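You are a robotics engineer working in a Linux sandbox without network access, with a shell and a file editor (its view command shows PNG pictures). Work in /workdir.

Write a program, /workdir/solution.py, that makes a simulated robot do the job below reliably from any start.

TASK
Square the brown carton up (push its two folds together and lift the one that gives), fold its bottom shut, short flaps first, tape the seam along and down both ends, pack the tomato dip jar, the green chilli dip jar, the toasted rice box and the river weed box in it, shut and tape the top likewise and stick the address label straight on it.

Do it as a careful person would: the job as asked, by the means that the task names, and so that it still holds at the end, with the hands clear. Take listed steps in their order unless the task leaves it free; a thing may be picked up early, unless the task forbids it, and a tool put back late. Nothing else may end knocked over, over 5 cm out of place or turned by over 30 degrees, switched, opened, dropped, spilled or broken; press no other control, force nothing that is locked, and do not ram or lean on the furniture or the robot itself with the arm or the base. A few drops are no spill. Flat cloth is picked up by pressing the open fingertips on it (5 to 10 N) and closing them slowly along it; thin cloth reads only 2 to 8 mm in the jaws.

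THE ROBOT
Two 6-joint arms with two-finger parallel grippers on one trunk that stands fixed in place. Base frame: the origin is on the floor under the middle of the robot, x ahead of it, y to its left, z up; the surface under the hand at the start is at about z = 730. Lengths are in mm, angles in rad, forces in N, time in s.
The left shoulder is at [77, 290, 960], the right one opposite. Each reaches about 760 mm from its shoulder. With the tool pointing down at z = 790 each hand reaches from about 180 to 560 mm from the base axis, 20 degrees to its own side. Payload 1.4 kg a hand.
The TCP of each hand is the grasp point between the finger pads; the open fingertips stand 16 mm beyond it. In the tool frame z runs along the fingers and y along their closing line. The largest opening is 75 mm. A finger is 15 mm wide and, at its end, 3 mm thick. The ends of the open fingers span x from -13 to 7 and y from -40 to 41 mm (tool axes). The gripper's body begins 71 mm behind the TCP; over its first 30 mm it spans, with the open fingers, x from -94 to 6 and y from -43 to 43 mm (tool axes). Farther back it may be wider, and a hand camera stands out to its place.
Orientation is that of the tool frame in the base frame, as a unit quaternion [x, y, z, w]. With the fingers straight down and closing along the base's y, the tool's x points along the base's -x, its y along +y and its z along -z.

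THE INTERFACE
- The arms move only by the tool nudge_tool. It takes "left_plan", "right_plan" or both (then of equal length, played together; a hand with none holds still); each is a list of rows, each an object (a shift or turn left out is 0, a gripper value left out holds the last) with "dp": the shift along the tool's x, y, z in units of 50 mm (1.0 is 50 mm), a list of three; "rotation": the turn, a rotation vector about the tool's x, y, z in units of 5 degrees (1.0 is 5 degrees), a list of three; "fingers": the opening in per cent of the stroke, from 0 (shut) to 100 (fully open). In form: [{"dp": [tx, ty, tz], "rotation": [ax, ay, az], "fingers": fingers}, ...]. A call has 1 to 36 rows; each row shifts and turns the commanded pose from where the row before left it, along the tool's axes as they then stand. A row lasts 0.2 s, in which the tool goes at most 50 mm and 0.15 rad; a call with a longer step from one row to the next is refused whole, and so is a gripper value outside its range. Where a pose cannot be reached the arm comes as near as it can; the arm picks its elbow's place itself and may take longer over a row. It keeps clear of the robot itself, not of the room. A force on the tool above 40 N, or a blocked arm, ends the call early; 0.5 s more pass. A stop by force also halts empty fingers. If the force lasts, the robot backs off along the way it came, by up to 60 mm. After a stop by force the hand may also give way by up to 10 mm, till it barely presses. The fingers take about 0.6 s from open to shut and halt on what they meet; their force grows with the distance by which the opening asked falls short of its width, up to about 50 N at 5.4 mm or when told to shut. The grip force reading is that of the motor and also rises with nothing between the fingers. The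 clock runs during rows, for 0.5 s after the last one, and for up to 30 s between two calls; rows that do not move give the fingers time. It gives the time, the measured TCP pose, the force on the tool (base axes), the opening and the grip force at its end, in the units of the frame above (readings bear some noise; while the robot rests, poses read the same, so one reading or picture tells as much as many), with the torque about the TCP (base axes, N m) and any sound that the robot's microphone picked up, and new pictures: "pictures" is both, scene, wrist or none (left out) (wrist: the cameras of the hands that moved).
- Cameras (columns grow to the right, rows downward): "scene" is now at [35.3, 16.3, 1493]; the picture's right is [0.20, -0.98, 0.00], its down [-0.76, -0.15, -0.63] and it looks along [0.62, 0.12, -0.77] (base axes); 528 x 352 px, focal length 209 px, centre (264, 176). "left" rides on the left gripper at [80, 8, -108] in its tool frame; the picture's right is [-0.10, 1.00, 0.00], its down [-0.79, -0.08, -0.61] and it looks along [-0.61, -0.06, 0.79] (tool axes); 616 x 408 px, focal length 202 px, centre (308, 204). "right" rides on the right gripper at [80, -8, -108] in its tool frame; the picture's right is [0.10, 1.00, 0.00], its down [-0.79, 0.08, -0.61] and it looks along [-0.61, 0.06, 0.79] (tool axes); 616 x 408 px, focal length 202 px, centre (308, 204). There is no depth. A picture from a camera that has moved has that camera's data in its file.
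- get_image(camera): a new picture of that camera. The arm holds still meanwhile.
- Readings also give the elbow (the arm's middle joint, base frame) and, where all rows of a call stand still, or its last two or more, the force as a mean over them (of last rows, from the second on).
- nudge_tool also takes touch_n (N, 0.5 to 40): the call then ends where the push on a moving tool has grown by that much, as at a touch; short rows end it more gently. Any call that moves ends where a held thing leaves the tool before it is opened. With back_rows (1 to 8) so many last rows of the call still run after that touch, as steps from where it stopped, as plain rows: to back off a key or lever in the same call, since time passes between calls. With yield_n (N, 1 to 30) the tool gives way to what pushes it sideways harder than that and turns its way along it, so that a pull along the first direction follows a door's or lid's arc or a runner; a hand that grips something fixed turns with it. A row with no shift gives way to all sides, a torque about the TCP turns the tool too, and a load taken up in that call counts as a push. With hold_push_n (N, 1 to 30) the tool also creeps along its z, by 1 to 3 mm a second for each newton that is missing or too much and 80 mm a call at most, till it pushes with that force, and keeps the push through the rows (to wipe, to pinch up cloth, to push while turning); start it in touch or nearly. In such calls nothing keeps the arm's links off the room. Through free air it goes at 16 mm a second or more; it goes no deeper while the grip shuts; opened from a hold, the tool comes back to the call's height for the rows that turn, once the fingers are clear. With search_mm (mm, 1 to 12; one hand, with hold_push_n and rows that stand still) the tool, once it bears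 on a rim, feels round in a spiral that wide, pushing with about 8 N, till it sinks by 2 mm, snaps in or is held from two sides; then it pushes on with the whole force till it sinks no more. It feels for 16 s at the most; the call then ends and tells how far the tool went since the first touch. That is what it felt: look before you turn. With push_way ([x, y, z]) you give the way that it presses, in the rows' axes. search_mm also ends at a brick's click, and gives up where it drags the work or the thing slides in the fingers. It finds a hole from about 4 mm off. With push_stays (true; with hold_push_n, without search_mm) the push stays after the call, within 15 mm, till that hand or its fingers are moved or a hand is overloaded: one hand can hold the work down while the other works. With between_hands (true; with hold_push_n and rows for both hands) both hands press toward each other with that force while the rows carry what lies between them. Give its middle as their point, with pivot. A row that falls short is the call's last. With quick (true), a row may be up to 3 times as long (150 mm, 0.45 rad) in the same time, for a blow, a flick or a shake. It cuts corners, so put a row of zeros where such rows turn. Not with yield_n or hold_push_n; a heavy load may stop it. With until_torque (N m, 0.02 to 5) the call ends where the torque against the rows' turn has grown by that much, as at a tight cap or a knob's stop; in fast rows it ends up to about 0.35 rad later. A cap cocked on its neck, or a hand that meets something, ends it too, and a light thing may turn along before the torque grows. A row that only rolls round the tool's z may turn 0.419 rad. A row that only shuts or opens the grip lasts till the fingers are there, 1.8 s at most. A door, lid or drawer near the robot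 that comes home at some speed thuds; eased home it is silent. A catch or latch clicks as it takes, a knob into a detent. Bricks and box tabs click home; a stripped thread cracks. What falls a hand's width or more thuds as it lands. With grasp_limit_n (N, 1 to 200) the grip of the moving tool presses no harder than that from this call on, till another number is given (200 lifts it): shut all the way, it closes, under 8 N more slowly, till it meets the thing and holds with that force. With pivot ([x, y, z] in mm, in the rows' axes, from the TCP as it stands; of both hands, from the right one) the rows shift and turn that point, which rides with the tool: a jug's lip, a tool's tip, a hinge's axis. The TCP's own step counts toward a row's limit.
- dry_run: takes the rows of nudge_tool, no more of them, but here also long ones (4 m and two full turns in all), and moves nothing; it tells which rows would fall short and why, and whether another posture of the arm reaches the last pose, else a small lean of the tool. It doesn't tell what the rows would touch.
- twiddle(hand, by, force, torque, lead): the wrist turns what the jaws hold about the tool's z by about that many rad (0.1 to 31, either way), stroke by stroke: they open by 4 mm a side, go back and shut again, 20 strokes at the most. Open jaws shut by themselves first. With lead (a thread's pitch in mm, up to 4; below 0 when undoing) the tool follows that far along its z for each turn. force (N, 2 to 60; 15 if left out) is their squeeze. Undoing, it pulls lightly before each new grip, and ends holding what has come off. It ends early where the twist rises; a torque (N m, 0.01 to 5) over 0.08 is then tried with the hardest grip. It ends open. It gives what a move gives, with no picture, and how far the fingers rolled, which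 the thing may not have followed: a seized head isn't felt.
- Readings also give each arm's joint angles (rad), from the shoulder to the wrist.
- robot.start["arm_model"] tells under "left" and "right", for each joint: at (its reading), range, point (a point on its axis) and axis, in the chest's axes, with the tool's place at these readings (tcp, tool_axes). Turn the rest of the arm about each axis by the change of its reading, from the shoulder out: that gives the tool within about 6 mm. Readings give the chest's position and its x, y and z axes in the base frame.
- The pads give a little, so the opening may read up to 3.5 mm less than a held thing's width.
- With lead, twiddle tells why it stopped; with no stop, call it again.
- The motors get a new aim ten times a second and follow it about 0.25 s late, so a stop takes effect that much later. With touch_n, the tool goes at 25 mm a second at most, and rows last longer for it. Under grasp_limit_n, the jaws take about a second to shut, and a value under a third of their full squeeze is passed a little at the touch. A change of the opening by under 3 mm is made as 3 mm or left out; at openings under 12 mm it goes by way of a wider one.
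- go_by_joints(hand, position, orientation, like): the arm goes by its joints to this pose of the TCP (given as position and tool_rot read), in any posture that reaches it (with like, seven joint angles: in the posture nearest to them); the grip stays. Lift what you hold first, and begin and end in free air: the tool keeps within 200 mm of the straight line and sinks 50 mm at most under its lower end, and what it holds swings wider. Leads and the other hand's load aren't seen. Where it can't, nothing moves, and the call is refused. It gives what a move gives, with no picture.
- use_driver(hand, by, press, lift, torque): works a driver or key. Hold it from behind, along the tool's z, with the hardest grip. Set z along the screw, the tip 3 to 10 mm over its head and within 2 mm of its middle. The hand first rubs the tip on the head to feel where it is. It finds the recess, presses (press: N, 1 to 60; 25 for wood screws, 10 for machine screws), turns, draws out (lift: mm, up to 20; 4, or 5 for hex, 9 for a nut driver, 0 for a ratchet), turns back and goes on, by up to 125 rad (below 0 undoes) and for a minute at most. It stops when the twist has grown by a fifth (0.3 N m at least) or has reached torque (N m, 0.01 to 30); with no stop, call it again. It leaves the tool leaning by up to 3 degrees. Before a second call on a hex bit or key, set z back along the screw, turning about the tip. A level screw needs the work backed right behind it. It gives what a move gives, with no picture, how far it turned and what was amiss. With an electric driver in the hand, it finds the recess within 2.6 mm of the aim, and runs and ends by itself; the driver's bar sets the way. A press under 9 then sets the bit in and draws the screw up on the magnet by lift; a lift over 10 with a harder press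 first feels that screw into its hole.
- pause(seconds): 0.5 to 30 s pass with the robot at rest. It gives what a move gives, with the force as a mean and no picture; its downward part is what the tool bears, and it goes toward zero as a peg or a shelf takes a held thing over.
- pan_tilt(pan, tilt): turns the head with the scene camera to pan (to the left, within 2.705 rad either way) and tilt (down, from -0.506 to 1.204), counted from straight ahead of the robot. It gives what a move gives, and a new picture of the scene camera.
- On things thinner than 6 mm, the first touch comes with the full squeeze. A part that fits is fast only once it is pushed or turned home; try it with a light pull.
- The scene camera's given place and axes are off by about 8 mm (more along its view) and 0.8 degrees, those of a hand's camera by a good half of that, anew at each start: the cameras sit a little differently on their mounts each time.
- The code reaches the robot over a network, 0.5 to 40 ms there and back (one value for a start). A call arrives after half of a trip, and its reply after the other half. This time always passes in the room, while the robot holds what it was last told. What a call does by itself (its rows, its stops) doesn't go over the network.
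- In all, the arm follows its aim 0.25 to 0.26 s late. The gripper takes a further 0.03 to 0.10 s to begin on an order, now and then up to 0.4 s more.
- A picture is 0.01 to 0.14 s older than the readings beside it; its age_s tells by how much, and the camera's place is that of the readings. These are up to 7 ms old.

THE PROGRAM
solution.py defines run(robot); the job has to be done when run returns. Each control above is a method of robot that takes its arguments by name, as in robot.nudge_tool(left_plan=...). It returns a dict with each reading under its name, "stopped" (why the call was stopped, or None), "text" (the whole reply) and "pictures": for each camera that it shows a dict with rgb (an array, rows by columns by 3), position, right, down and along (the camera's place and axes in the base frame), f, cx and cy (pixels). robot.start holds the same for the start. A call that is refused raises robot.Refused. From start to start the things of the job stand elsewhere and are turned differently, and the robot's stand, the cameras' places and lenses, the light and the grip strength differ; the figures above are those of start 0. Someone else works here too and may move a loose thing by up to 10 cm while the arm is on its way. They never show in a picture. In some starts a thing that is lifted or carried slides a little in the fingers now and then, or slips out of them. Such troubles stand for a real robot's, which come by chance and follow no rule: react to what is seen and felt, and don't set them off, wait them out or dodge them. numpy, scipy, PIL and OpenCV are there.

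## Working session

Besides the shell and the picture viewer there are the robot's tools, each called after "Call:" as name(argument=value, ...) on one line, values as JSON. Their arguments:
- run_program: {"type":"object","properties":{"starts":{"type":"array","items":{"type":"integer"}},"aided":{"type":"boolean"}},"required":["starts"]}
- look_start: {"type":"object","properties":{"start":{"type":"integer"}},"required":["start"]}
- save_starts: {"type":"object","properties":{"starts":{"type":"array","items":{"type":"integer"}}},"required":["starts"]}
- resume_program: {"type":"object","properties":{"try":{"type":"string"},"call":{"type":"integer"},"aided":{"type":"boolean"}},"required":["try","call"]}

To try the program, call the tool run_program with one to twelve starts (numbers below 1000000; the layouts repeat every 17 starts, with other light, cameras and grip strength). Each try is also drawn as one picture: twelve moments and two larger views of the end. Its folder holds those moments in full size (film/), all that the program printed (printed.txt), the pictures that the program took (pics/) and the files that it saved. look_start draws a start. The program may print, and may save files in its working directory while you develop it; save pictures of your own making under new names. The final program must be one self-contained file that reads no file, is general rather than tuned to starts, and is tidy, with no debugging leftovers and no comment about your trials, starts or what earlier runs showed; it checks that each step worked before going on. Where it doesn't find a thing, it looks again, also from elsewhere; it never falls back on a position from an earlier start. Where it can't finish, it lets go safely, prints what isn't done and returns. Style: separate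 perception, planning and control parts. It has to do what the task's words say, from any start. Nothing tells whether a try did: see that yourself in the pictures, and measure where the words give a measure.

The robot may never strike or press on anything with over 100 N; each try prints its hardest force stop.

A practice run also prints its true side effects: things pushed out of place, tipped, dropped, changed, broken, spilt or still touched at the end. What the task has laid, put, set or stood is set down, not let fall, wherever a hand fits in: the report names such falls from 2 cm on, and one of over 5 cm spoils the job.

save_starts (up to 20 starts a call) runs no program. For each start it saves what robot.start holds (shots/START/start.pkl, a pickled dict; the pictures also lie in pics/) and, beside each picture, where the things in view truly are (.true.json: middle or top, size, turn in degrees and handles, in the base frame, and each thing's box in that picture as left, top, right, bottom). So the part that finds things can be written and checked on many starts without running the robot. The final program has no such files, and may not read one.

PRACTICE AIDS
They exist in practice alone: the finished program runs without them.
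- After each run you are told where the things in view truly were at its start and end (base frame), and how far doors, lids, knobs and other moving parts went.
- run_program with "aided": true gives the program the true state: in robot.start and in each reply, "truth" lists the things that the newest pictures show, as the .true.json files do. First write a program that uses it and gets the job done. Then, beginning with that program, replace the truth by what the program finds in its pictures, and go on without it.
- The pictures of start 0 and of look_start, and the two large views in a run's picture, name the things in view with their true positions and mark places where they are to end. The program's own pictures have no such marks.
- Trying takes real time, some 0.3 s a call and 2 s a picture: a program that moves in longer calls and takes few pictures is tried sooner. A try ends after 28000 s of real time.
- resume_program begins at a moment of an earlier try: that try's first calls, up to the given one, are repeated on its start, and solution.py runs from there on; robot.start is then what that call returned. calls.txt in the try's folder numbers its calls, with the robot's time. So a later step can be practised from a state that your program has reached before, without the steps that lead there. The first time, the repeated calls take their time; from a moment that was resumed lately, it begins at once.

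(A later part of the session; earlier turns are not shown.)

```bash
cd /workdir && cat src/30_planning.py src/35_plans.py | cut -c1-200 | head -c 29500
```

```text
# ======================================================================
# Planning
# ======================================================================

def hand_balls(opening):
    """Balls (x, y, z, radius) that fill the gripper, in the tool's frame; fingertips first."""
    balls = []
    for z, xs, out, radius in ((13, (-9, 2), 1.5, 3), (4, (-14, -6, 2), 1.5, 4), (-10, (-25, -12, 0), 2, 6),
                               (-28, (-44, -24, -3), 5, 9), (-55, (-80, -57, -33, -8), 11, 14)):
        balls += [(x, side * (opening / 2 + out), z, radius) for side in (1, -1) for x in xs]
    balls += [(x, y, -84, 16) for x in (-80, -56, -32, -8) for y in (-29, 0, 29)]
    balls += [(-44, 0, z, 31) for z in (-115, -140, -170)]
    balls += [(x, 0, -118, 10) for x in (0, 25, 50)] + [(86, 0, -116, 24)]
    return np.array(balls, float)


TIP_BALLS, FINGER_BALLS = 10, 22
ARM_RADII = vec(34, 44, 36, 36, 38, 40, 58, 42, 42)


def body_balls(model, q, opening, held=None):
    """Centres and radii of the balls that fill an arm and what it holds."""
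    tool, points, directions = model.links(q)
    hand = hand_balls(opening)
    hand = hand if held is None else np.vstack([hand, held])
    centres = tool.p[..., None, :] + hand[:, :3] @ np.swapaxes(tool.R, -1, -2)
    shoulder, elbow, wrist, swivel = np.moveaxis(points[..., 1:5, :], -2, 0)
    arm = [swivel - 68 * model.chain.side * directions[..., 4, :]]
    arm += [wrist + (elbow - wrist) * part for part in (0, 0.2, 0.4, 0.6, 0.8, 1)]
    arm += [elbow + (shoulder - elbow) * part for part in (0.3, 0.6)]
    return np.concatenate([centres, np.stack(arm, -2)], -2), np.concatenate([hand[:, 3], ARM_RADII])


def joined(balls):
    """Rows of sets of balls as one set."""
    centres, radii = balls
    return centres.reshape(-1, 3), np.tile(radii, len(centres))


def distance_to(solids, centres, radii):
    """The least distance of each set of balls from some solids."""
    least = np.full(centres.shape[:-2], 200.0)
    low, high = centres.min(tuple(range(centres.ndim - 1))), centres.max(tuple(range(centres.ndim - 1)))
    for solid in solids:
        reach = np.abs(solid.pose.R) @ solid.half + 120
        if (solid.pose.p + reach > low).all() and (solid.pose.p - reach < high).all():
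            least = np.minimum(least, (solid.distance(centres) - radii).min(-1))
    return least


def distance_between(first, second):
    """The least distance between two sets of balls."""
    (a, a_radii), (b, b_radii) = first, second
    squares = (a ** 2).sum(-1)[..., None] + (b ** 2).sum(-1)[..., None, :] - 2 * a @ np.swapaxes(b, -1, -2)
    return (np.sqrt(np.maximum(squares, 0)) - a_radii[:, None] - b_radii).min((-1, -2))


class Space:
    """The room as one arm finds it.

    The whole arm keeps off the solids, and off the balls of the other arm. The first
    few balls of the fingers, and what the hand holds, may touch what is near."""
    BODY = [Solid(Pose((-20, 0, 868)), (390, 1000, 56)), Solid(Pose((0, 0, 1200)), (80, 80, 620), True)]

    def __init__(self, model, opening, solids, near=(), other=None, held=None, free_balls=TIP_BALLS):
        self.model, self.opening, self.other, self.held = model, opening, other, held
        self.solids, self.near, self.free_balls = [*self.BODY, *solids], list(near), free_balls

    def balls(self, q):
        return body_balls(self.model, q, self.opening, self.held)

    def clearance(self, q):
        centres, radii = self.balls(q)
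        least = distance_to(self.solids, centres, radii)
        if self.near:
            rest = np.r_[self.free_balls:len(hand_balls(0)), -len(ARM_RADII):0]
            least = np.minimum(least, distance_to(self.near, centres[..., rest, :], radii[rest]))
        if self.other is not None:
            least = np.minimum(least, distance_between((centres, radii), self.other) - 10)
        return least

    def passable(self, a, b, floor):
        """Whether the straight way between two postures keeps a floor of clearance. Tight parts are tried more finely."""
        count = 2 + int(np.abs((b - a) * vec(500, 500, 400, 260, 200, 110)).sum() / 22)
        q = np.linspace(a, b, count)
        clearance = self.clearance(q)
        if (clearance < floor(q)).any():
            return False
        tight = np.minimum(clearance[:-1], clearance[1:]) < 14
        q = np.linspace(q[:-1][tight], q[1:][tight], 5)[1:-1].reshape(-1, 6)
        return not tight.any() or (self.clearance(q) >= floor(q)).all()

    def route(self, start, goal):
        """Joint waypoints from start to goal through free air, with room to spare if there is any."""
        for margin, growth in ((22.0, 0.3), (18.0, 0.1)):
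            try:
                return self.route_with(margin, growth, start, goal)
            except Trouble:
                pass
        return self.route_with(6.0, 0.1, start, goal)

    def floor(self, margin, growth, start, goal):
        """The clearance that postures on a route need: it grows with the distance from the ends, up to a margin."""
        def needed(q):
            length, angle = places.gap(self.model.forward(q[..., None, :]))
            return np.minimum(margin, (slack + growth * (length + 100 * angle)).min(-1))

        ends = np.array([start, goal])
        places, slack = self.model.forward(ends), np.minimum(self.clearance(ends), margin) - 1.5
        return needed

    def first_free(self, ways):
        """The waypoints of the first of some rows of postures, all between the same ends, that leads through free air."""
        for batch in np.split(ways, range(0, len(ways), 40))[1:]:
            floor = self.floor(18.0, 0.2, batch[0, 0], batch[0, -1])
            for way in batch[(self.clearance(batch) >= floor(batch)).all(1)]:
                if all(self.passable(a, b, floor) for a, b in zip(way, way[1:])):
                    return [*way[1:-1][np.abs(np.diff(way[:-1], axis=0)).max(1) > 0.005], way[-1]]
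        return None

    def route_with(self, margin, growth, start, goal):
        floor = self.floor(margin, growth, start, goal)
        if self.passable(start, goal, floor):
            return [goal]
        outs, ins = self.escapes(start, floor), self.escapes(goal, floor)
        ways = sorted(([start, a, b, goal] for a in outs for b in ins), key=lambda way: norm(np.diff(way, axis=0)).sum())
        for way in ways:
            if self.passable(way[1], way[2], floor):
                return self.shortened(way, floor)
        way = self.grow_trees(*[max(side, key=lambda q: self.clearance(q)) for side in (outs, ins)], floor)
        return self.shortened([start, *way, goal], floor)

    def escapes(self, q, floor):
        """A posture itself, and those that are freely reached from it by backing and rising."""
        pose = self.model.forward(q)
        back, up = vec((0, 60, 40, 0, 60, 0, 0, 30), (70, 0, 70, 140, 140, 220, 35, 0))
        joints, margin = self.model.inverse(pose.backed(back[:, None]).moved(up[:, None] * Z))
        return [q] + [other for other in joints[margin > 0.03] if self.passable(q, other, floor)]

    def grow_trees(self, start, goal, floor):
        trees, random = [([start], [None]), ([goal], [None])], np.random.default_rng(0)
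        low = np.maximum(np.minimum(start, goal) - 0.9, self.model.chain.low + 0.1)
        high = np.minimum(np.maximum(start, goal) + 0.9, self.model.chain.high - 0.1)

        def extend(tree, target, step):
            nodes, parents = tree
            i = int(np.argmin(norm(np.array(nodes) - target)))
            q = nodes[i] + (target - nodes[i]) * min(1, step / (norm(target - nodes[i]) + 1e-9))
            if not self.passable(nodes[i], q, floor):
                return False
            nodes.append(q)
            parents.append(i)
            return True

        def branch(tree):
            i, way = len(tree[0]) - 1, []
            while i is not None:
                way.append(tree[0][i])
                i = tree[1][i]
            return way

        for n in range(600):
            one, other = trees[n % 2], trees[1 - n % 2]
            target = random.uniform(low, high)
            if n % 4 < 2:
                target = np.clip(random.normal(one[0][random.integers(len(one[0]))], 0.25), low, high)
            if extend(one, target, 0.4) and extend(other, one[0][-1], 9):
                return branch(trees[0])[::-1] + branch(trees[1])[1:]
        raise Trouble("no free way for the arm was found")

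    def shortened(self, way, floor):
        short, i = [], 0
        while i < len(way) - 1:
            i = next(j for j in range(len(way) - 1, i, -1) if j == i + 1 or self.passable(way[i], way[j], floor))
            short.append(way[i])
        return short


class Demand:
    """Rows of tool poses that an arm has to reach, with so much room (mm) and so much play (rad)."""

    def __init__(self, space, poses, room=15.0, play=0.25):
        self.space, self.room = space, room
        self.q, margin = space.model.inverse(Pose.stack(poses, 1))
        self.suppleness = np.minimum(margin.min(1) / play, 1)
        self.suppleness[np.abs(np.diff(self.q, axis=1)).max((1, 2), initial=0) > 2.0] = -1

    def roominess(self, rows):
        return self.space.clearance(self.q[rows]).min(1) / self.room

    def merits(self):
        """How well each row is met: 1 at best, and not above 0 if it is not."""
        merit, reached = self.suppleness.copy(), np.nonzero(self.suppleness > 0)[0]
        for rows in np.split(reached, range(0, len(reached), 200))[1:]:
            merit[rows] = np.minimum(merit[rows], self.roominess(rows))
        return merit


def ranked(demands, cost, count=1):
    """The best few rows that meet all demands, each with its score: 1 at best, less its cost."""
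    merit = np.min([demand.suppleness for demand in demands], 0)
    cost = np.broadcast_to(cost, merit.shape)
    order = np.nonzero((merit > 0) & np.isfinite(cost))[0]
    order, best = order[np.argsort((cost - merit)[order], kind="stable")], []
    for first in range(0, len(order), 60):
        rows = order[first:first + 60]
        if len(best) == count and (merit - cost)[rows[0]] <= best[-1][1]:
            break
        for demand in demands:
            if len(rows):
                merit[rows] = np.minimum(merit[rows], demand.roominess(rows))
                rows = rows[merit[rows] > 0]
        best = sorted(best + list(zip(rows, (merit - cost)[rows])), key=lambda pair: -pair[1])[:count]
    return best


def best_of(options, what):
    """The rest of the option whose first item, its score, is the highest."""
    if not options:
        raise Trouble(f"no way was found to {what}")
    return max(options, key=lambda option: option[0])[1:]


def choose(what, demands, cost):
    return best_of([(score, row) for row, score in ranked(demands, cost)], what)[0]


class Touch:
    """A fingertip on a point of a thing. The point is in the thing's frame, the tool's R in the room's."""

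    def __init__(self, point, R, tip):
        self.point, self.R, self.tip = point, R, tip

    def pose(self, frame, shift=0):
        return tip_pose(frame(self.point) + shift, self.R, self.tip)


class Hold:
    """A grip on a thing: the tool's pose in the thing's frame, and the opening and the length of the way in."""

    def __init__(self, arm, pose, opening, way_in):
        self.arm, self.pose, self.opening, self.way_in = arm, pose, opening, way_in

    def hover(self, frame):
        return (frame * self.pose).backed(self.way_in)

    def settled(self, part):
        """The grip after the thing has turned some part of the way to lie flush between the pads."""
        closing = self.pose.R[:, 1]
        turn = cross(closing, unit(closing * (1, 1, 0)))
        return Pose(self.pose.p, exp_rot(part * turn) @ self.pose.R)


class Folds:
    """Both hands at the lying carton's left (-1) and right (1) fold. Places are along and above its flat frame."""
    HOOK = 22.0

    def __init__(self, frame, arms, pitches, height):
        self.frame, self.heights = frame, {-1: None, 1: height}
        self.arms, self.pitches = dict(zip((-1, 1), arms)), dict(zip((-1, 1), pitches))

    @staticmethod
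    def hook(shear):
        """Where one finger lies on the half open carton while the other one is behind its upper right fold."""
        return vec(-21, 7) + Carton.WIDTH * vec(cos(shear), sin(shear))

    def leg(self, side, place, push=None):
        leg = Planner.fold_tool(self.frame, side, self.pitches[side], *place, self.heights[side])
        leg.push = None if push is None else self.frame.R @ push
        return leg

    def legs(self, left, right, left_push=None, right_push=None):
        return {self.arms[-1]: self.leg(-1, left, left_push), self.arms[1]: self.leg(1, right, right_push)}

    def tips(self):
        return np.array([self.frame.local(arm.pose(self.leg(side, (0, 0)).at))[::2] for side, arm in self.arms.items()])


def aims(arm, point, pitches, swings=range(-45, 46, 15), rolls=range(-120, 121, 20)):
    """Orientations of a tool near a point, counted from the plane that the arm works in."""
    pitch, swing, roll = grid(pitches, swings, rolls)
    return down(heading(point - arm.model.chain.base), pitch) @ rx(swing) @ rz(roll)


def slipperiness(R, way):
    """A cost for pushing along a way with so much lean that the fingers' smooth edges touch, and not their pads."""
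    x, _, z = np.moveaxis(apply(np.swapaxes(R, -1, -2), way), -1, 0)
    return 4 * np.maximum(0, -0.05 - x) + 6 * np.maximum(0, x - z + 0.3)


def slide(start, goal, part, haste=1.0):
    """Poses part of the way along the table from a start to goals. Haste lets the shift outrun the turn."""
    turn = wrap(heading(goal.R[..., 0]) - heading(start.R[:, 0]))
    return Pose(start.p + (goal.p - start.p) * np.minimum(1, part * haste)[..., None], rz(part * turn) @ start.R)


class Planner:
    """Chooses places for things, and ways for the hands that are within reach and free."""
    PARKS = {"left": Pose((230, 430, 1000), down(20, 20)), "right": Pose((130, -560, 1000), down(-70, 20))}

    def __init__(self, world, left, right):
        self.world, self.left, self.right = world, left, right

    def other(self, arm):
        return self.left if arm is self.right else self.right

    def space(self, arm, opening=None, put=(), touch=(), skip=(), other="as it is", **options):
        """An arm's room, with some things put elsewhere, some to be touched and some left out."""
        things = {**self.world.things, **{thing.name: thing for thing in put}}
        left_out = [*skip, *[thing.name for thing in touch]]
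        return Space(arm.model, arm.opening if opening is None else opening,
                     [solid for name, thing in things.items() if name not in left_out for solid in thing.solids()],
                     [solid for thing in touch for solid in thing.solids()],
                     self.other(arm).balls() if isinstance(other, str) else other, arm.held, **options)

    def retreat(self, arm):
        """The pose to which a hand best draws back from whatever it may be touching."""
        back, up = grid((0, 40, 80), (0, 40, 80, 140))
        ends, space = arm.goal.backed(back[:, None]).moved(up[:, None] * Z), self.space(arm)
        q, margin = arm.model.inverse(Pose.stack([arm.goal.moved(part * (ends.p - arm.goal.p)) for part in (0.2, 0.5, 1)], 1))
        return ends[np.argmax(np.minimum(space.clearance(q), 25).sum(1) - (back + up) / 50 - 1000 * (margin.min(1) < 0))]

    def carrying_ways(self, arm, goal):
        """Rows of postures by which a hand may take what it holds to a pose.

        Those come first that keep it low, level and over the table the most, where a fall would do no harm."""
        (low, high), up = sorted((arm.goal, goal), key=lambda pose: pose.p[2]), arm.holds[1].pose.R[2]
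        tilt = unit(cross(low.R @ up, high.R @ up) + 1e-9) * np.arccos(np.clip(up @ low.R.T @ high.R @ up, -1, 1))
        turn = log_rot(exp_rot(-tilt) @ high.R @ low.R.T)
        random, n = np.random.default_rng(0), 2500
        parts = np.sort(random.uniform(-0.5, 1.5, (n, 2, 4)).clip(0, 1), 1)
        via = low.p + parts[..., [0, 0, 1]] * (high.p - low.p)
        via[..., :2] += random.normal(size=(n, 2, 2)) * random.choice((0, 0, 50, 120), (n, 2, 1))
        via[..., 2] += random.choice((0, 0, 0, 30, 60, 100), (n, 2))
        via[::3, 1, :2] = via[::3, 0, :2]
        knots = np.hstack([np.tile([*low.p, 0, 0], (n, 1, 1)), np.dstack([via, parts[..., 2:]]), np.tile([*high.p, 1, 1], (n, 1, 1))])
        steps = np.column_stack([np.interp(np.arange(16) / 5, range(4), row) for row in np.eye(4)]) @ knots
        turns = turn - 2 * np.pi * unit(turn + 1e-9) * (norm(turn) > 1.2) * (random.random((n, 1, 1)) < 0.3)
        poses = Pose(steps[..., :3], exp_rot(steps[..., 4:] * tilt) @ exp_rot(steps[..., 3:4] * turns) @ low.R)
        harm = 1 + (poses.p[..., 2] - low.p[2]) / 40 + 6 * np.arccos((poses.R @ up)[..., 2].clip(-1, 1))
        harm += np.clip(50 - self.world.table.inset(poses.p), 0, 80) / 10
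        length, angle = poses[:, :-1].gap(poses[:, 1:])
        q, margin = arm.model.inverse(poses)
        order = np.argsort(((length + 60 * angle) * (harm[:, :-1] + harm[:, 1:])).sum(1))
        fit = (margin.min(1) >= min(0.05, margin[0, 0], margin[0, -1])) & (np.abs(np.diff(q, axis=1)).max((1, 2)) < 0.9)
        return q[order[fit[order]], ::-1 if low is goal else 1]

    def lookouts(self, arm, point, count, distances, room, side=None):
        """Postures from which a hand's camera sees a point, if need be from one side, as unlike each other as can be."""
        random, n = np.random.default_rng(0), 1500 + 400 * count
        slant = np.column_stack([random.uniform(-1.3, 0.4, n), random.uniform(-1.3, 1.3, n), np.ones(n)])
        slant = slant if side is None else side + Z + random.uniform(-0.8, 0.8, (n, 1)) * cross(side, Z)
        eye = point + unit(slant) * random.uniform(*distances, (n, 1))
        R = axes(point - eye, vec(1, 0.01, 0.02)) @ rz(random.uniform(0, 360, n)) @ rx(-random.uniform(10, 28, n))
        R = R if side is None else R @ ry(random.uniform(-30, 30, n))
        demand = Demand(self.space(arm), [Pose(eye, R) * arm.model.mount().inverse()], room, 0.15)
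        merits = demand.merits()
        q = demand.q[merits >= (1 if merits.max() >= 1 else 0.4), 0]
        if not len(q):
            return []
        weights = vec(1.5, 1.5, 1.5, 1, 1, 0.6)
        picks = [np.argmin(norm((q - (arm.q_goal if count == 1 else q.mean(0))) * weights))]
        while len(picks) < count:
            picks.append(np.argmax(norm((q[:, None] - q[picks]) * weights).min(1)))
        return list(q[picks])

    def press(self, arm, point, frames, space):
        """A shut fingertip that presses down on a point of a thing, in each of the thing's frames."""
        R = aims(arm, frames[0](point), range(0, 81, 10))
        touch = Touch(point, R, foremost(R, -Z))
        poses = [touch.pose(frames[0], 30 * Z)] + [touch.pose(frame) for frame in frames]
        cost = 0.8 * (1 + R[:, 2, 2]) + slipperiness(R, -Z)
        return [(Touch(point, R[row], touch.tip[row]), score) for row, score in ranked([Demand(space, poses, 10)], cost)]

    # ---------------------------------------------------------------- places for the carton

    def work_place(self):
        """Where the carton stands for the work: x runs along it to the right, y away from the robot."""
        x, y, yaw = grid(range(470, 541, 5), range(-200, -99, 5), (-47, -50, -53, -56))
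        places = on_table(x, y, yaw)[:, None]
        foot = places(np.column_stack(grid((-108, 0, 108), (-78, 78), (20,))))
        sweep = places(np.column_stack(grid((-118, 0, 118), (-90, 40, 125), (20,))))
        fixed = self.world.solids("table", "carton", *[good.name for good in GOODS])
        cost = np.hypot(1.5 * (x - 487), y + 130) + np.abs(yaw + 50) * 4
        cost += 4 * np.maximum(0, 15 - self.world.table.inset(foot).min(1))
        cost += 2 * np.maximum(0, 20 - distance(fixed, sweep).min(1))
        return places[np.argmin(cost), 0]

    @staticmethod
    def place_of(carton):
        return on_table(*carton.pose.p[:2], heading(carton.pose.R[:, 0]))

    def work_room(self, place):
        """The room that goods have to leave free for the standing carton, and for taking up the gun."""
        return [block((-128, 128), (-100, 150), (0, 200)).placed(place),
                block((-230, 130), (-150, 130), (0, 200)).placed(self.world["tape gun"].pose), *self.far_room(place)]

    @staticmethod
    def far_room(place):
        """The room in which goods would be out of reach behind the standing carton."""
        return [block((545, 900), (-700, -10), (TABLE, TABLE + 200)), block((-128, 128), (90, 170), (0, 200)).placed(place)]

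    @staticmethod
    def flat_frame(carton_pose):
        """The frame on the table under the flat carton's middle."""
        return on_table(*carton_pose(75 * X)[:2], heading(carton_pose.R[:, 0]))

    FOLD_HEIGHTS, FOLD_LEANS = {-1: 3.0, 1: 9.6}, {-1: 30, 1: 24}
    FOLD_WAYS = {-1: ((-192, 30), (-192, 3), (-180, 3), (-205, 25), (-280, 100)),
                 1: ((192, 30), (192, 9), (165, 105), (-5, 165), (-115, 105))}

    @staticmethod
    def fold_tool(frame, side, pitch, x, z, height=None):
        """A waypoint with a fingertip's corner before the left (-1) or the right (1) fold.

        The hand leans, and is so far open that the corner is at that height while the other finger is on the table."""
        R = rx(pitch) @ rz(-6 * side) @ ry(side * Planner.FOLD_LEANS[side]) @ axes(-Z, -Y)
        opening = np.max((height or Planner.FOLD_HEIGHTS[side]) / np.abs(R[..., 2, 1])) - 6
        opening *= opening > 3
        corner = vec(6.5, side * (opening / 2 + 3), 16)
        return Go(frame * tip_pose(vec(x, -10, z), R, corner), opening, at=corner)

    def squaring_room(self):
        """The room that the carton and the hands need while it is squared, in the flat frame."""
        legs = [self.fold_tool(Pose(), side, pitch, *place)
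                for side, way in self.FOLD_WAYS.items() for place in way for pitch in (0, 8)]
        balls = np.vstack([Cloud(hand_balls(leg.opening) + (0, 0, 0, 10)).placed(leg.to).balls for leg in legs])
        return [block((-188, 188), (-131, 131), (0, 200)), block((-250, 0), (-131, 131), (60, 200)),
                Cloud(balls[balls[:, 2] - balls[:, 3] < 80])]

    @staticmethod
    def swept_room(start, goal, haste):
        """The room that the flat carton sweeps on its way."""
        return [block((-188, 188), (-131, 131), (0, 200)).placed(slide(start, goal, np.array(part), haste))
                for part in np.linspace(0.1, 1, 10)]

    def fold_demands(self, frames, pitches, skip):
        return [Demand(self.space(arm, 8 + 8 * side, touch=[World.TOP], skip=skip, other=None, free_balls=FINGER_BALLS),
                       [self.fold_tool(frames, side, pitch, *place).to for place in self.FOLD_WAYS[side]], 10, 0.15)
                for arm, side, pitch in zip((self.left, self.right), (-1, 1), pitches)]

    @staticmethod
    def flap_room(frame):
        """How much farther from the robot the carton lies than a hand needs to get at its near flaps."""
        return frame.p[..., 0] - 414 - (heading(frame.R[..., 0]) + 90)

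    def fold_pitches(self, frame):
        """How far each hand pitches forward to square the carton where it lies, or None if it cannot."""
        pitch_left, pitch_right = grid((0, 8, 16), (0, 8, 16))
        demands = self.fold_demands(frame, (pitch_left, pitch_right), ["carton"])
        if self.flap_room(frame) > 0 and self.world.table.inset(frame(vec((-200, -30, 0), (200, -30, 0)))).min() > 0:
            for row, score in ranked(demands, (pitch_left + pitch_right) / 100):
                if score > 0.25:
                    return pitch_left[row], pitch_right[row]
        return None

    def squaring_place(self):
        """The flat frame at which to square the carton, and the haste of the way there."""
        carton, goods = self.world["carton"], self.world.goods()
        start = self.flat_frame(carton.pose)
        x, y, yaw, haste, pitch = grid(range(380, 541, 15), range(-280, -59, 15), range(-111, -68, 7), (1, 3), (0, 8))
        goals = on_table(x, y, yaw)
        outline = start.local(carton.pose(carton.outline()))
        fixed = self.world.solids("table", "carton", *[good.name for good in goods])
        rooms = self.squaring_room()
        room, gaps = np.full(len(x), 50.0), [good.gap(rooms, goals.inverse() * good.pose) for good in goods]
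        for part in np.linspace(0.125, 1, 8):
            frames = slide(start, goals, part, haste)
            room = np.minimum(room, distance(fixed, frames[:, None](outline)).min(1) - min(15, 100 * part - 15))
            gaps = [np.minimum(gap, good.gap(rooms[:1], frames.inverse() * good.pose)) for gap, good in zip(gaps, goods)]
        inset = self.world.table.inset(goals[:, None](vec((-200, -50, 0), (200, -50, 0)))).min(1)
        length, angle = start.gap(goals)
        cost = length / 600 + angle / 4 + pitch / 60 + np.abs(yaw + 90) / 200 + haste / 100
        cost += np.maximum(0, -room) / 10 + np.maximum(0, 20 - inset) / 25
        cost += sum(0.3 * (gap < 0) + np.clip(8 - gap, 0, 8) / 80 for gap in gaps)
        demands = self.fold_demands(goals, (pitch, 0 * pitch), ["carton", *[good.name for good in goods]])
        for demand in demands:
            demand.room = 18
        row = choose("square the carton", demands, np.where(self.flap_room(goals) > 8, cost, np.inf))
        return goals[row], haste[row]

    def carton_drag(self, start, goal):
        """A fingertip of each hand on the flat carton, to drag it from one flat frame to another."""
        frames = [slide(start, goal, np.array(part)) for part in (0, 0.5, 1)]
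        carton, best = self.world["carton"], []
        points = np.column_stack(grid(range(-140, 141, 35), (-80, -40, 0, 40, 80), (8,)))
        places = np.array([frame(points) for frame in frames])
        points, places = (array[..., self.world.table.inset(places).min(0) > 20, :] for array in (points, places))
        first, second = (index.astype(int) for index in grid(range(len(points)), range(len(points))))
        reach = [norm((places - arm.model.chain.base)[..., :2]).max(0) for arm in (self.left, self.right)]
        cost = np.abs(norm(points[first] - points[second]) - 190) + 0.5 * norm(points[first] + points[second])
        cost += 0.5 * np.maximum(0, reach[0][first] - 480) + 0.5 * np.maximum(0, reach[1][second] - 480)
        cost += np.maximum(0, 140 - (places[:, first, 1] - places[:, second, 1]).min(0))
        for i in np.argsort(cost)[:6]:
            room = {"touch": [World.TOP], "skip": [carton.name], "free_balls": FINGER_BALLS}
            for right, merit in self.press(self.right, points[second[i]], frames, self.space(self.right, 0, other=None, **room)):
                balls = self.right.balls([right.pose(frame) for frame in frames[:1] + frames], 0)
                for left, score in self.press(self.left, points[first[i]], frames, self.space(self.left, 0, other=balls, **room)):
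                    best.append((min(merit, score) - cost[i] / 300, {self.left: left, self.right: right}))
        return best_of(best, "drag the carton")[0]

    # ---------------------------------------------------------------- holding the carton by a flap

    @staticmethod
    def flap_grips(along, slant, flip, depth=53.0):
        """Tool poses in a flap's frame, with the fingers astride it and pointing at its hinge but for a slant."""
        return Pose(np.stack(np.broadcast_arrays(along, depth, 0.0), -1), rz(slant) @ axes(-Y, X) @ rz(flip))

    @staticmethod
    def upending(carton, end, goal, part):
        """The carton on its way from lying to standing with an end up.

        Its lowest edge is carried to its place and set down while the carton hangs in balance; then it rolls over that edge."""
        sign, carried = Carton.ENDS[end], min(1, part / 0.6)
        upper = np.sign(carton.pose.R[2, 2])
        edge = vec(0, sign * (TABLE - goal.p[2]), -upper * Carton.HALF[2])
        turn = wrap(heading(goal.R[:, 0]) - heading(carton.pose.R[:, 0]))
        R = rz(turn * carried) @ carton.pose.R @ rx(90 * sign * upper * part)
        point = carton.pose(edge) + (goal(edge) - carton.pose(edge)) * carried + 15 * sin(180 * carried) * Z
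        return Pose(point, R) * Pose(-edge)

    def stopovers(self, place):
        """Free places for the standing carton round the work place, the nearest first."""
        x, y, yaw = grid((-80, -40, -20, 0, 40), (-60, -25, 0, 25, 60), (-70, 0, 25, 50))
        places = Pose(place.p + np.column_stack([x, y, 0 * x]), rz(yaw) @ place.R)
        foot = places[:, None](np.column_stack(grid((-108, -54, 0, 54, 108), (-78, 0, 78), (20,))))
        leaning = places[:, None](np.column_stack(grid((-108, -54, 0, 54, 108), (-115, -78, 0, 78), (50,))))
        room = np.minimum(distance(self.world.solids("table", "carton"), np.hstack([foot, leaning])).min(1) - 10,
                          self.world.table.inset(foot).min(1) - 2)
        beyond = distance(self.world.solids("table", "carton"), places[:, None](np.column_stack(grid(range(-108, 109, 27), (105, 130), (20,)))))
        order = np.argsort(np.hypot(x, y) + np.abs(yaw) + 2 * np.clip(10 - beyond.min(1), 0, 30))
        return [places[i] for i in order if room[i] > 0]

    def upend(self, end, place):
        """The way to take the lying carton by it
```

```bash
cd /workdir && cat src/30_planning.py src/35_plans.py | cut -c1-200 | tail -c +29501
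```

```text
s upper long flap and stand it with that end up.

        It is the wall, the hold in the flap's frame, the flap's bend at the start, and the goal."""
        carton, options = self.world["carton"], []
        wall = max(("front", "back"), key=lambda name: carton.flap(name, end, 0).p[2])
        along, slant, flip, bend = grid(range(-45, 46, 15), range(-70, 71, 10), (0, 180), (-12, -20, -28, -35))
        bend, grips = np.minimum(bend, carton.flaps[wall, end]), self.flap_grips(along, slant, flip)
        entry = Pose((carton.flap(wall, end) * grips).p, (carton.flap(wall, end, bend) * grips).R)
        for arm in (self.left, self.right):
            demand = Demand(self.space(arm, 70, other=None), [entry.backed(back) for back in (55, 25, 0)], 8, 0.15)
            cost = -bend / 150 + np.abs(along) / 300 + np.abs(slant) / 500
            found = [(row, score) for row, score in ranked([demand], cost, 500) if score + cost[row] > 0.25]
            rows, merit = np.array([row for row, _ in found], int), np.array([score for _, score in found])
            for k, stop in enumerate(self.stopovers(place) * bool(found)):
                goal = carton.standing(stop, end)
                way = [carton.at(self.upending(carton, end, goal, part)).flap(wall, end, bend[rows] * max(0, 1 - 3 * part))
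                       * grips[rows] for part in (0, 0.15, 0.3, 0.6, 0.8)]
                final = carton.at(goal).flap(wall, end, 0) * grips[rows]
                demand = Demand(self.space(arm, 26, skip=[carton.name], other=None), way + [final, final.backed(60)], 12, 0.15)
                options += [(score - 0.3 * (k > 0) - k / 200, wall, Hold(arm, grips[rows[i]], 70, 55), bend[rows[i]], goal)
                            for i, score in ranked([demand], -merit)]
        return best_of(options, "stand the carton up")

    PINCH, PINCH_AT = 5.0, vec(0, -21, -38)
    TIPPING = ((0, 0, 0), (20, 5, 0), (39, 10, 0), (50, 0, 10), (50, 25, 0), (58, 55, 0), (66, 80, 0), (78, 95, 0), (90, 100, -3))

    def tipping(self, carton):
        """The poses through which the upturned carton goes from standing to lying on its far wall.

        It turns between two fingertips: first by its weight, as it is lifted, and then on its far edge, as it is lowered.
        A step is its angle, the fingertips' way from the robot, and its height over the table."""
        angle, away, height = vec(*self.TIPPING).T
        R, place = carton.pose.R @ rx(-angle), self.place_of(carton)
        depth = apply(R, self.PINCH_AT - (0, 123.5, Carton.HALF[2]))[:, 2]
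        axis = carton.pose(self.PINCH_AT) * (1, 1, 0) + np.outer(away, place.R[:, 1]) + np.outer(TABLE + depth + height, Z)
        return Pose(axis, R) * Pose(-self.PINCH_AT)

    def pinch(self, at, frames):
        """A fingertip of each hand on an end wall of the carton, which goes through some poses."""
        carton, touches, half = self.world["carton"], {}, len(frames.p) // 2
        for arm, side in ((self.right, 1), (self.left, -1)):
            point, way = at + side * Carton.HALF[0] * X, -side * carton.pose.R[:, 0]
            R = aims(arm, carton.pose(point), range(0, 81, 8), range(-48, 49, 8), range(-120, 121, 10))
            R = R[apply(np.swapaxes(R, 1, 2), way)[:, 0] > 0.08]
            touch = Touch(point, R, foremost(R, way))
            demands = [Demand(self.space(arm, 0, touch=[carton.at(frames[i])], other=None),
                              [touch.pose(frames[i], back * side * frames[i].R[:, 0]) for back in (0, 35 * (i <= 0))], 8, 0.2)
                       for i in (0, half // 2, half, 3 * half // 2, -1)]
            leading = [arm.model.leading(touch.pose(frames[i]), self.PINCH * way, touch.tip) for i in (0, half, -1)]
            demands.append(Demand(Space(arm.model, 0, []), leading, 5, 0.08))
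            row = choose("pinch the carton", demands, leading[0].gap(touch.pose(frames[0]))[0] / 200 + slipperiness(R, way))
            touches[arm] = Touch(point, R[row], touch.tip[row])
        return touches

    def shift(self, end, goal):
        """The wall and the hold by which to carry the carton by a flap of an end to a goal."""
        carton, options = self.world["carton"], []
        along, slant, flip = grid((-30, 0, 30), range(-70, 71, 10), (0, 180))
        grips = self.flap_grips(along, slant, flip)
        for wall in Carton.HINGE:
            way = [carton.at(carton.pose.towards(goal, part)).flap(wall, end) * grips for part in (0, 0.5, 1)]
            for arm in (self.left, self.right) * bool(abs(carton.flaps[wall, end]) < 25):
                demands = [Demand(self.space(arm, 40, other=None), [way[0].backed(55), way[0]], 8),
                           Demand(self.space(arm, 40, skip=[carton.name], other=None),
                                  [pose.moved(20 * Z) for pose in way] + [way[-1].backed(55)])]
                options += [(score - 0.1 * (wall in ("left", "right")), wall, Hold(arm, grips[row], 40, 55))
                            for row, score in ranked(demands, np.abs(along) / 200 + np.abs(slant) / 500)]
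        return best_of(options, "carry the carton")

    # ---------------------------------------------------------------- the goods

    @staticmethod
    def good_grips(good):
        """Tool poses in a good's frame, and what each costs."""
        height = 2 * good.shape[0].half[2]
        if isinstance(good, Jar):
            yaw, pitch, along, lean = grid(range(0, 360, 15), (-30, -20, -10, 0, 15, 30, 45, 55, 62), (0,), (0,))
        else:
            yaw, pitch, along, lean = grid((90, 270), (-30, -20, -10, 0, 15, 30, 40, 48, 55), (-24, -12, 0, 12, 24),
                                           (-24, -12, 0, 12, 24))
        place = np.stack([0 * yaw, along, height - 4 + 0 * yaw], -1)
        return Pose(place, ry(lean) @ down(yaw, pitch)), np.abs(pitch) / 150 + np.abs(along) / 120 + np.abs(lean) / 30

    @staticmethod
    def openings(good):
        """The openings with which a hand may come at a good, each with its cost."""
        return (75, 0), (2 * good.shape[0].half[0] + 14, 0.1)

    def pick_demand(self, good, arm, poses, opening):
        space = self.space(arm, opening, touch=[World.TOP], skip=[good.name], other=None)
        return Demand(space, [poses.backed(70), poses.backed(35), poses, poses.moved(30 * Z)], 10, 0.2)

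    def picks(self, good, arm, count):
        """The best few holds of a hand on a good, each with its score."""
        grips, cost = self.good_grips(good)
        poses, found = good.pose * grips, []
        for opening, penalty in self.openings(good):
            lowest = poses.p[:, 2] + 16 * poses.R[:, 2, 2] - opening / 2 * np.abs(poses.R[:, 2, 1]) - TABLE
            found += [(Hold(arm, grips[row], opening, 70), score) for row, score in
                      ranked([self.pick_demand(good, arm, poses, opening)], np.where(lowest > 3, cost + penalty, np.inf), count)]
        return sorted(found, key=lambda pair: -pair[1])[:count]

    def free_spots(self, good, rooms, better_not):
        """Poses on the table for a good, clear of all else and of some rooms, and what each costs."""
        table = self.world.table
        x, y, turn = grid(np.arange(34 - table.half[0], 120, 15), np.arange(table.half[1] - 34, -table.half[1], -15),
                          range(-90, 91, 30))
        spots = Pose(table.pose(np.column_stack([x, y, 0 * x])), rz(turn) @ good.pose.R)
        gap = np.minimum(good.gap(self.world.solids("table", good.name), spots) - 8, good.gap(rooms, spots) - 4)
        keep = (gap > 0) & (table.inset(spots[:, None](good.shape[0].vertices())).min(1) > 8)
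        spots, gap = spots[keep], gap[keep]
        cost = norm(spots.p - good.pose.p) / 800 + np.maximum(0, 15 - gap) / 60 + np.abs(turn[keep]) / 900
        return spots, cost + 0.8 * (good.gap(better_not, spots) < 4)

    def move_away(self, good, rooms, better_not=()):
        """A hold on a good and a pose for it outside some rooms, or None if no hand can take it there."""
        return self.carry(good, *self.free_spots(good, rooms, better_not))

    def carry(self, good, spots, costs):
        """The best hold on a good and the best of some poses to take it to, or None."""
        best = []
        for arm in (self.left, self.right):
            for hold, merit in self.picks(good, arm, 5):
                poses = spots * hold.settled(0.5)
                space = self.space(arm, min(hold.opening, 64), touch=[World.TOP], skip=[good.name], other=None)
                demand = Demand(space, [poses.moved(30 * Z), poses, poses.backed(60)], 12, 0.3)
                best += [(score + merit, hold, spots[row]) for row, score in ranked([demand], costs)]
        return max(best, key=lambda option: option[0])[1:] if best else None

    def pulls(self, packet):
        """Ways to drag a box nearer that is too far away to be gripped: a score, a hand, its touch, and the goal."""
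        dx, dy = grid(range(-120, 121, 20), range(-120, 121, 20))
        shifts, solids, options = np.column_stack([dx, dy, 0 * dx]), self.world.solids("table", packet.name), []
        gap = np.min([packet.gap(solids, packet.pose.moved(part * shifts)) - 12 * part for part in (0.25, 0.5, 0.75, 1)], 0)
        shifts = shifts[(gap > min(0, packet.gap(solids)) - 3) & (np.hypot(dx, dy) > 30)
                        & (self.world.table.inset(packet.pose.p + shifts) > 50)]
        for arm in (self.left, self.right):
            reach = norm((packet.pose.p + shifts - arm.model.chain.base)[:, :2])
            nearer = np.nonzero(reach < norm((packet.pose.p - arm.model.chain.base)[:2]) - 25)[0]
            for i in nearer[np.argsort(reach[nearer])[:4]]:
                point = packet.pose.local(packet.pose.p - 6 * unit(shifts[i])) + 2 * packet.shape[0].half[2] * Z
                goal, space = packet.pose.moved(shifts[i]), self.space(arm, 0, touch=[packet], other=None)
                options += [(score - reach[i] / 100, arm, touch, goal)
                            for touch, score in self.press(arm, point, [packet.pose, goal], space)]
        return options
```

```bash
cd /workdir && cat src/50_hands.py src/70_run.py
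```

```text
class Hands:
    """The moves that all steps are made of."""

    def __init__(self, rig):
        self.rig, self.left, self.right = rig, rig.left, rig.right
        self.world, self.origins, self.lost = World(), {}, []
        self.eyes, self.plan = Eyes(rig, self.world), LabellingPlanner(self.world, rig.left, rig.right)

    def move(self, arm, way, **options):
        self.rig.move(**{arm.name: way}, **options)

    def move_all(self, ways, **options):
        self.rig.move(**{arm.name: way for arm, way in ways.items()}, **options)

    def bear(self, legs, **options):
        self.rig.bear(**{arm.name: leg for arm, leg in legs.items()}, **options)

    def go(self, arm, to, opening=None, **room):
        """Take a hand through free air to a pose or a posture."""
        q = to if isinstance(to, np.ndarray) else arm.model.inverse(to)[0]
        widest = arm.opening if opening is None else max(opening, arm.opening)
        if np.abs(q - arm.q_goal).max() < 0.01 and opening is None:
            return
        space = self.plan.space(arm, widest, **room)
        if arm.held is None:
            space.held = np.vstack([hand_balls(part * widest)[:FINGER_BALLS] for part in (0, 0.5)])
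        laden = arm.holds is not None and arm.holds[0].name in self.origins
        way = laden and space.first_free(self.plan.carrying_ways(arm, arm.model.forward(q)))
        way = [Go(posture, opening) for posture in way or space.route(arm.q_goal, q)]
        if opening is not None and opening < widest - 3:
            first = way[0].to
            way.insert(0, Go(arm.q_goal + (first - arm.q_goal) * 50 / max(50, arm.goal.gap(arm.model.forward(first))[0])))
        self.move(arm, way, speed=100 if laden else 230, spin=0.7)
        if arm.adrift or np.abs(arm.q_goal - arm.q + arm.trim).max() > 0.02 or arm.trim.any():
            self.rig.anchor(arm)
        if opening == 0:
            self.check_empty(arm)

    def check_empty(self, arm):
        """Make sure that fingers which were told to shut have caught nothing."""
        before = np.inf
        while 1.5 < arm.width < before - 1:
            before = arm.width
            self.rig.move(**{arm.name: Go()}, rest=2)
        if arm.width > 1.5:
            self.rig.grip(arm, arm.width + 20)
            raise Trouble(f"the {arm.name} fingers shut on something")

    def park(self, *arms):
        for arm in arms:
            self.go(arm, Planner.PARKS[arm.name])

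    def locate(self, thing, *arms, **options):
        """A thing as it is now. If it is not seen, the hands make way and then look for it themselves."""
        seen = self.eyes.find(thing, *arms, **options)
        idle = [arm for arm in (self.right, self.left) if not arm.busy]
        if not seen and idle:
            self.park(*idle)
            seen = self.eyes.find(thing, **options)
        for arm in idle * (not seen):
            for q in self.plan.lookouts(arm, thing.pose.p, 2, (220, 380), 30):
                self.go(arm, q)
                seen = seen or self.eyes.find(thing, arm, **options)
            self.park(arm)
            if seen:
                break
        if not seen:
            raise Trouble(f"the {thing.name} was not found")
        return seen

    def approach(self, name, plan, **options):
        """Bring hands to their places before a thing, anew if it is then seen elsewhere.

        The plan takes the thing and gives what was chosen, and a function that gives for
        the thing a waypoint for each hand. Returns the thing and what was chosen."""
        for _ in range(4):
            thing = self.world[name]
            chosen, hover = plan(thing)
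            legs = hover(thing)
            self.park(*[arm for arm in (self.left, self.right) if arm is not next(iter(legs)) and not arm.busy])
            for arm, leg in legs.items():
                self.go(arm, leg.to, leg.opening)
            goals = [arm.q_goal for arm in legs]
            seen = self.locate(thing, *legs, **options)
            length, angle = thing.pose.gap(seen.pose)
            if length < 14 and angle < 0.14:
                for (arm, leg), q in zip(hover(seen).items(), goals):
                    if arm.q_goal is not q:
                        self.go(arm, leg.to, leg.opening)
                self.move_all(hover(seen), speed=80)
                self.rig.settle(*legs)
                return seen, chosen
        raise Trouble(f"the {name} does not stay in its place")

    def drag(self, start, goal, touches, force):
        """Press fingertips on a thing that they hover over, and lead its frame from a start to a goal."""
        def legs(frame, height, pushes):
            return {arm.name: Go(touch.pose(frame, height * Z), push=pushes[arm], at=touch.tip) for arm, touch in touches.items()}
        weight = {arm: -force * Z for arm in touches}
        self.rig.move(**legs(start, 0, {arm: 0 * Z for arm in touches}), speed=50)
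        self.rig.bear(**legs(start, 0, weight))
        count = 1 + int(max(norm(goal(touch.point) - start(touch.point)) for touch in touches.values()) / 30)
        frames = [slide(start, goal, part) for part in np.linspace(0, 1, count + 1)]
        friction = dict.fromkeys(touches, 0.4 * force)
        for before, after in zip(frames, frames[1:]):
            ways = {arm: unit(after(touch.point) - before(touch.point) + 1e-6 * X) for arm, touch in touches.items()}
            self.rig.move(**legs(after, 0, {arm: weight[arm] + friction[arm] * ways[arm] for arm in touches}), speed=80)
            for arm, touch in touches.items():
                friction[arm] = np.clip(friction[arm] + 0.7 * arm.error(touch.tip) @ ways[arm], 0, force)
        self.rig.bear(**{arm.name: Go(arm.pose, push=0 * Z, at=touch.tip) for arm, touch in touches.items()})
        self.move_all({arm: arm.goal.moved(30 * Z) for arm in touches})

    def grasp(self, thing, hold):
        """Close in on a thing that the hand hovers before, and grip it."""
        arm, pose = hold.arm, thing.pose * hold.pose
        self.move(arm, pose.backed(20), speed=110)
        self.rig.settle(arm, within=1.5, tries=1)
        self.move(arm, pose, speed=60)
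        self.rig.grip(arm, 0, grasp_limit_n=thing.SQUEEZE)

    def pick(self, thing, hold):
        arm = hold.arm
        self.grasp(thing, hold)
        if abs(arm.width - thing.GIRTH) > 8:
            self.release(hold)
            raise Trouble(f"the grip missed the {thing.name}")
        arm.take(thing, Hold(arm, hold.pose, min(hold.opening, 64), hold.way_in))
        self.origins[thing.name] = self.world.things.pop(thing.name).pose
        self.move(arm, arm.pose.moved(30 * Z), speed=80)

    def set_down(self, arm, goal, height=30):
        """Carry what a hand holds to a pose and let it go there."""
        thing, hold = arm.holds
        pose = goal * hold.settled(0.5)
        self.go(arm, pose.moved(height * Z))
        self.rig.settle(arm, within=1.5)
        self.move(arm, pose.moved(-3 * Z), speed=50)
        arm.unload()
        self.move(arm, pose)
        self.release(hold)
        return self.world.put(thing.at(goal))

    def lift_off(self, arm, touch):
        """Ease a pressing fingertip and raise it."""
        self.bear({arm: Go(arm.pose, push=0 * Z, at=touch.tip)})
        self.move(arm, arm.goal.moved(30 * Z))

    def release(self, hold):
        arm = hold.arm
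        self.rig.grip(arm, hold.opening)
        arm.holds = arm.held = None
        arm.unload()
        self.move(arm, arm.goal.backed(hold.way_in), speed=110)

    def let_go(self, arm):
        """Open a hand wherever it is. A thing that it has lost is taken to lie under it, till it is seen."""
        thing, hold = arm.holds
        self.rig.grip(arm, 24)
        arm.holds = arm.held = None
        arm.unload()
        if thing.name in self.origins:
            under = arm.pose * hold.pose.inverse()
            self.lost.append(self.world.put(thing.at(on_table(*under.p[:2], heading(under.R[:, 0])))))

    def grip_card(self, hold):
        self.rig.grip(hold.arm, 0, grasp_limit_n=Carton.SQUEEZE)
        if not 1.0 < hold.arm.width < 6:
            self.release(hold)
            raise Trouble("the grip missed the flap")
        hold.arm.holds = (self.world["carton"], hold)

    # ---------------------------------------------------------------- the whole

    def steps(self):
        """What is to be done, in its order: the words for it, a method, and what that takes."""
        return [("find the things", self.survey),
                ("square the carton up", self.square_up),
                ("stand it bottom up", self.set_up, "bottom"),
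                ("fold its bottom", self.fold_flaps, "bottom"),
                ("tape its bottom", self.tape, "bottom"),
                ("turn it over", self.set_up, "top"),
                *[(f"pack the {good.name}", self.pack, good.name) for good in GOODS],
                ("fold its top", self.fold_flaps, "top"),
                ("tape its top", self.tape, "top"),
                ("lay the label on it", self.stick_label),
                ("press the label on", self.smooth_label)]

    def persist(self, words, method, *details):
        """Do a step, if need be in several attempts. Tells whether it is done."""
        for self.attempt in range(self.ATTEMPTS):
            try:
                method(*details)
                return True
            except Exception as trouble:
                print(f"Trouble with the step '{words}': {trouble}")
                self.recover()
        return False

    def recover(self):
        """Stop pushing, get both hands free and out of the way, and look at the table anew."""
        for remedy in (self.ease, self.free_hands, self.free_hands, self.look_anew):
            try:
                remedy()
            except Exception as trouble:
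                print(f"Trouble in getting clear: {trouble}")

    def ease(self):
        self.move_all({arm: Go(arm.pose, push=0 * Z) for arm in (self.left, self.right)}, speed=80)

    def free_hands(self):
        """Put back what the hands have taken up, but for a label that is still to be laid, and park them."""
        arms = (self.right, self.left)
        for arm in arms:
            if arm.holds and (arm.lost_hold or arm.holds[0].name in self.world.things):
                self.let_go(arm)
        for arm in arms:
            self.move(arm, self.plan.retreat(arm), speed=70)
        for arm in sorted(arms, key=lambda arm: arm.holds is not None):
            if arm.holds and arm.holds[0].name in self.origins:
                self.set_down(arm, self.origins[arm.holds[0].name])
            self.park(arm)

    def look_anew(self):
        if self.place is not None:
            self.eyes.refresh()
            if not self.eyes.find_among(self.carton.variants()):
                self.locate(self.carton, spread=Carton.LOOSE)
        while self.lost:
            self.locate(self.world[self.lost.pop().name])

    def do(self):
        """Do the job. Returns the words for the steps that are not done."""
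        steps = self.steps()
        while steps and self.persist(*steps[0]):
            steps.pop(0)
        ending = [("put the tape gun back", self.return_gun), ("take the hands away", self.free_hands)]
        return [step[0] for step in steps] + [step[0] for step in ending if not self.persist(*step)]


def run(robot):
    undone = Job(Rig(robot)).do()
    print("Not done: " + "; ".join(undone) + "." if undone else "The carton is packed, taped and labelled.")
```

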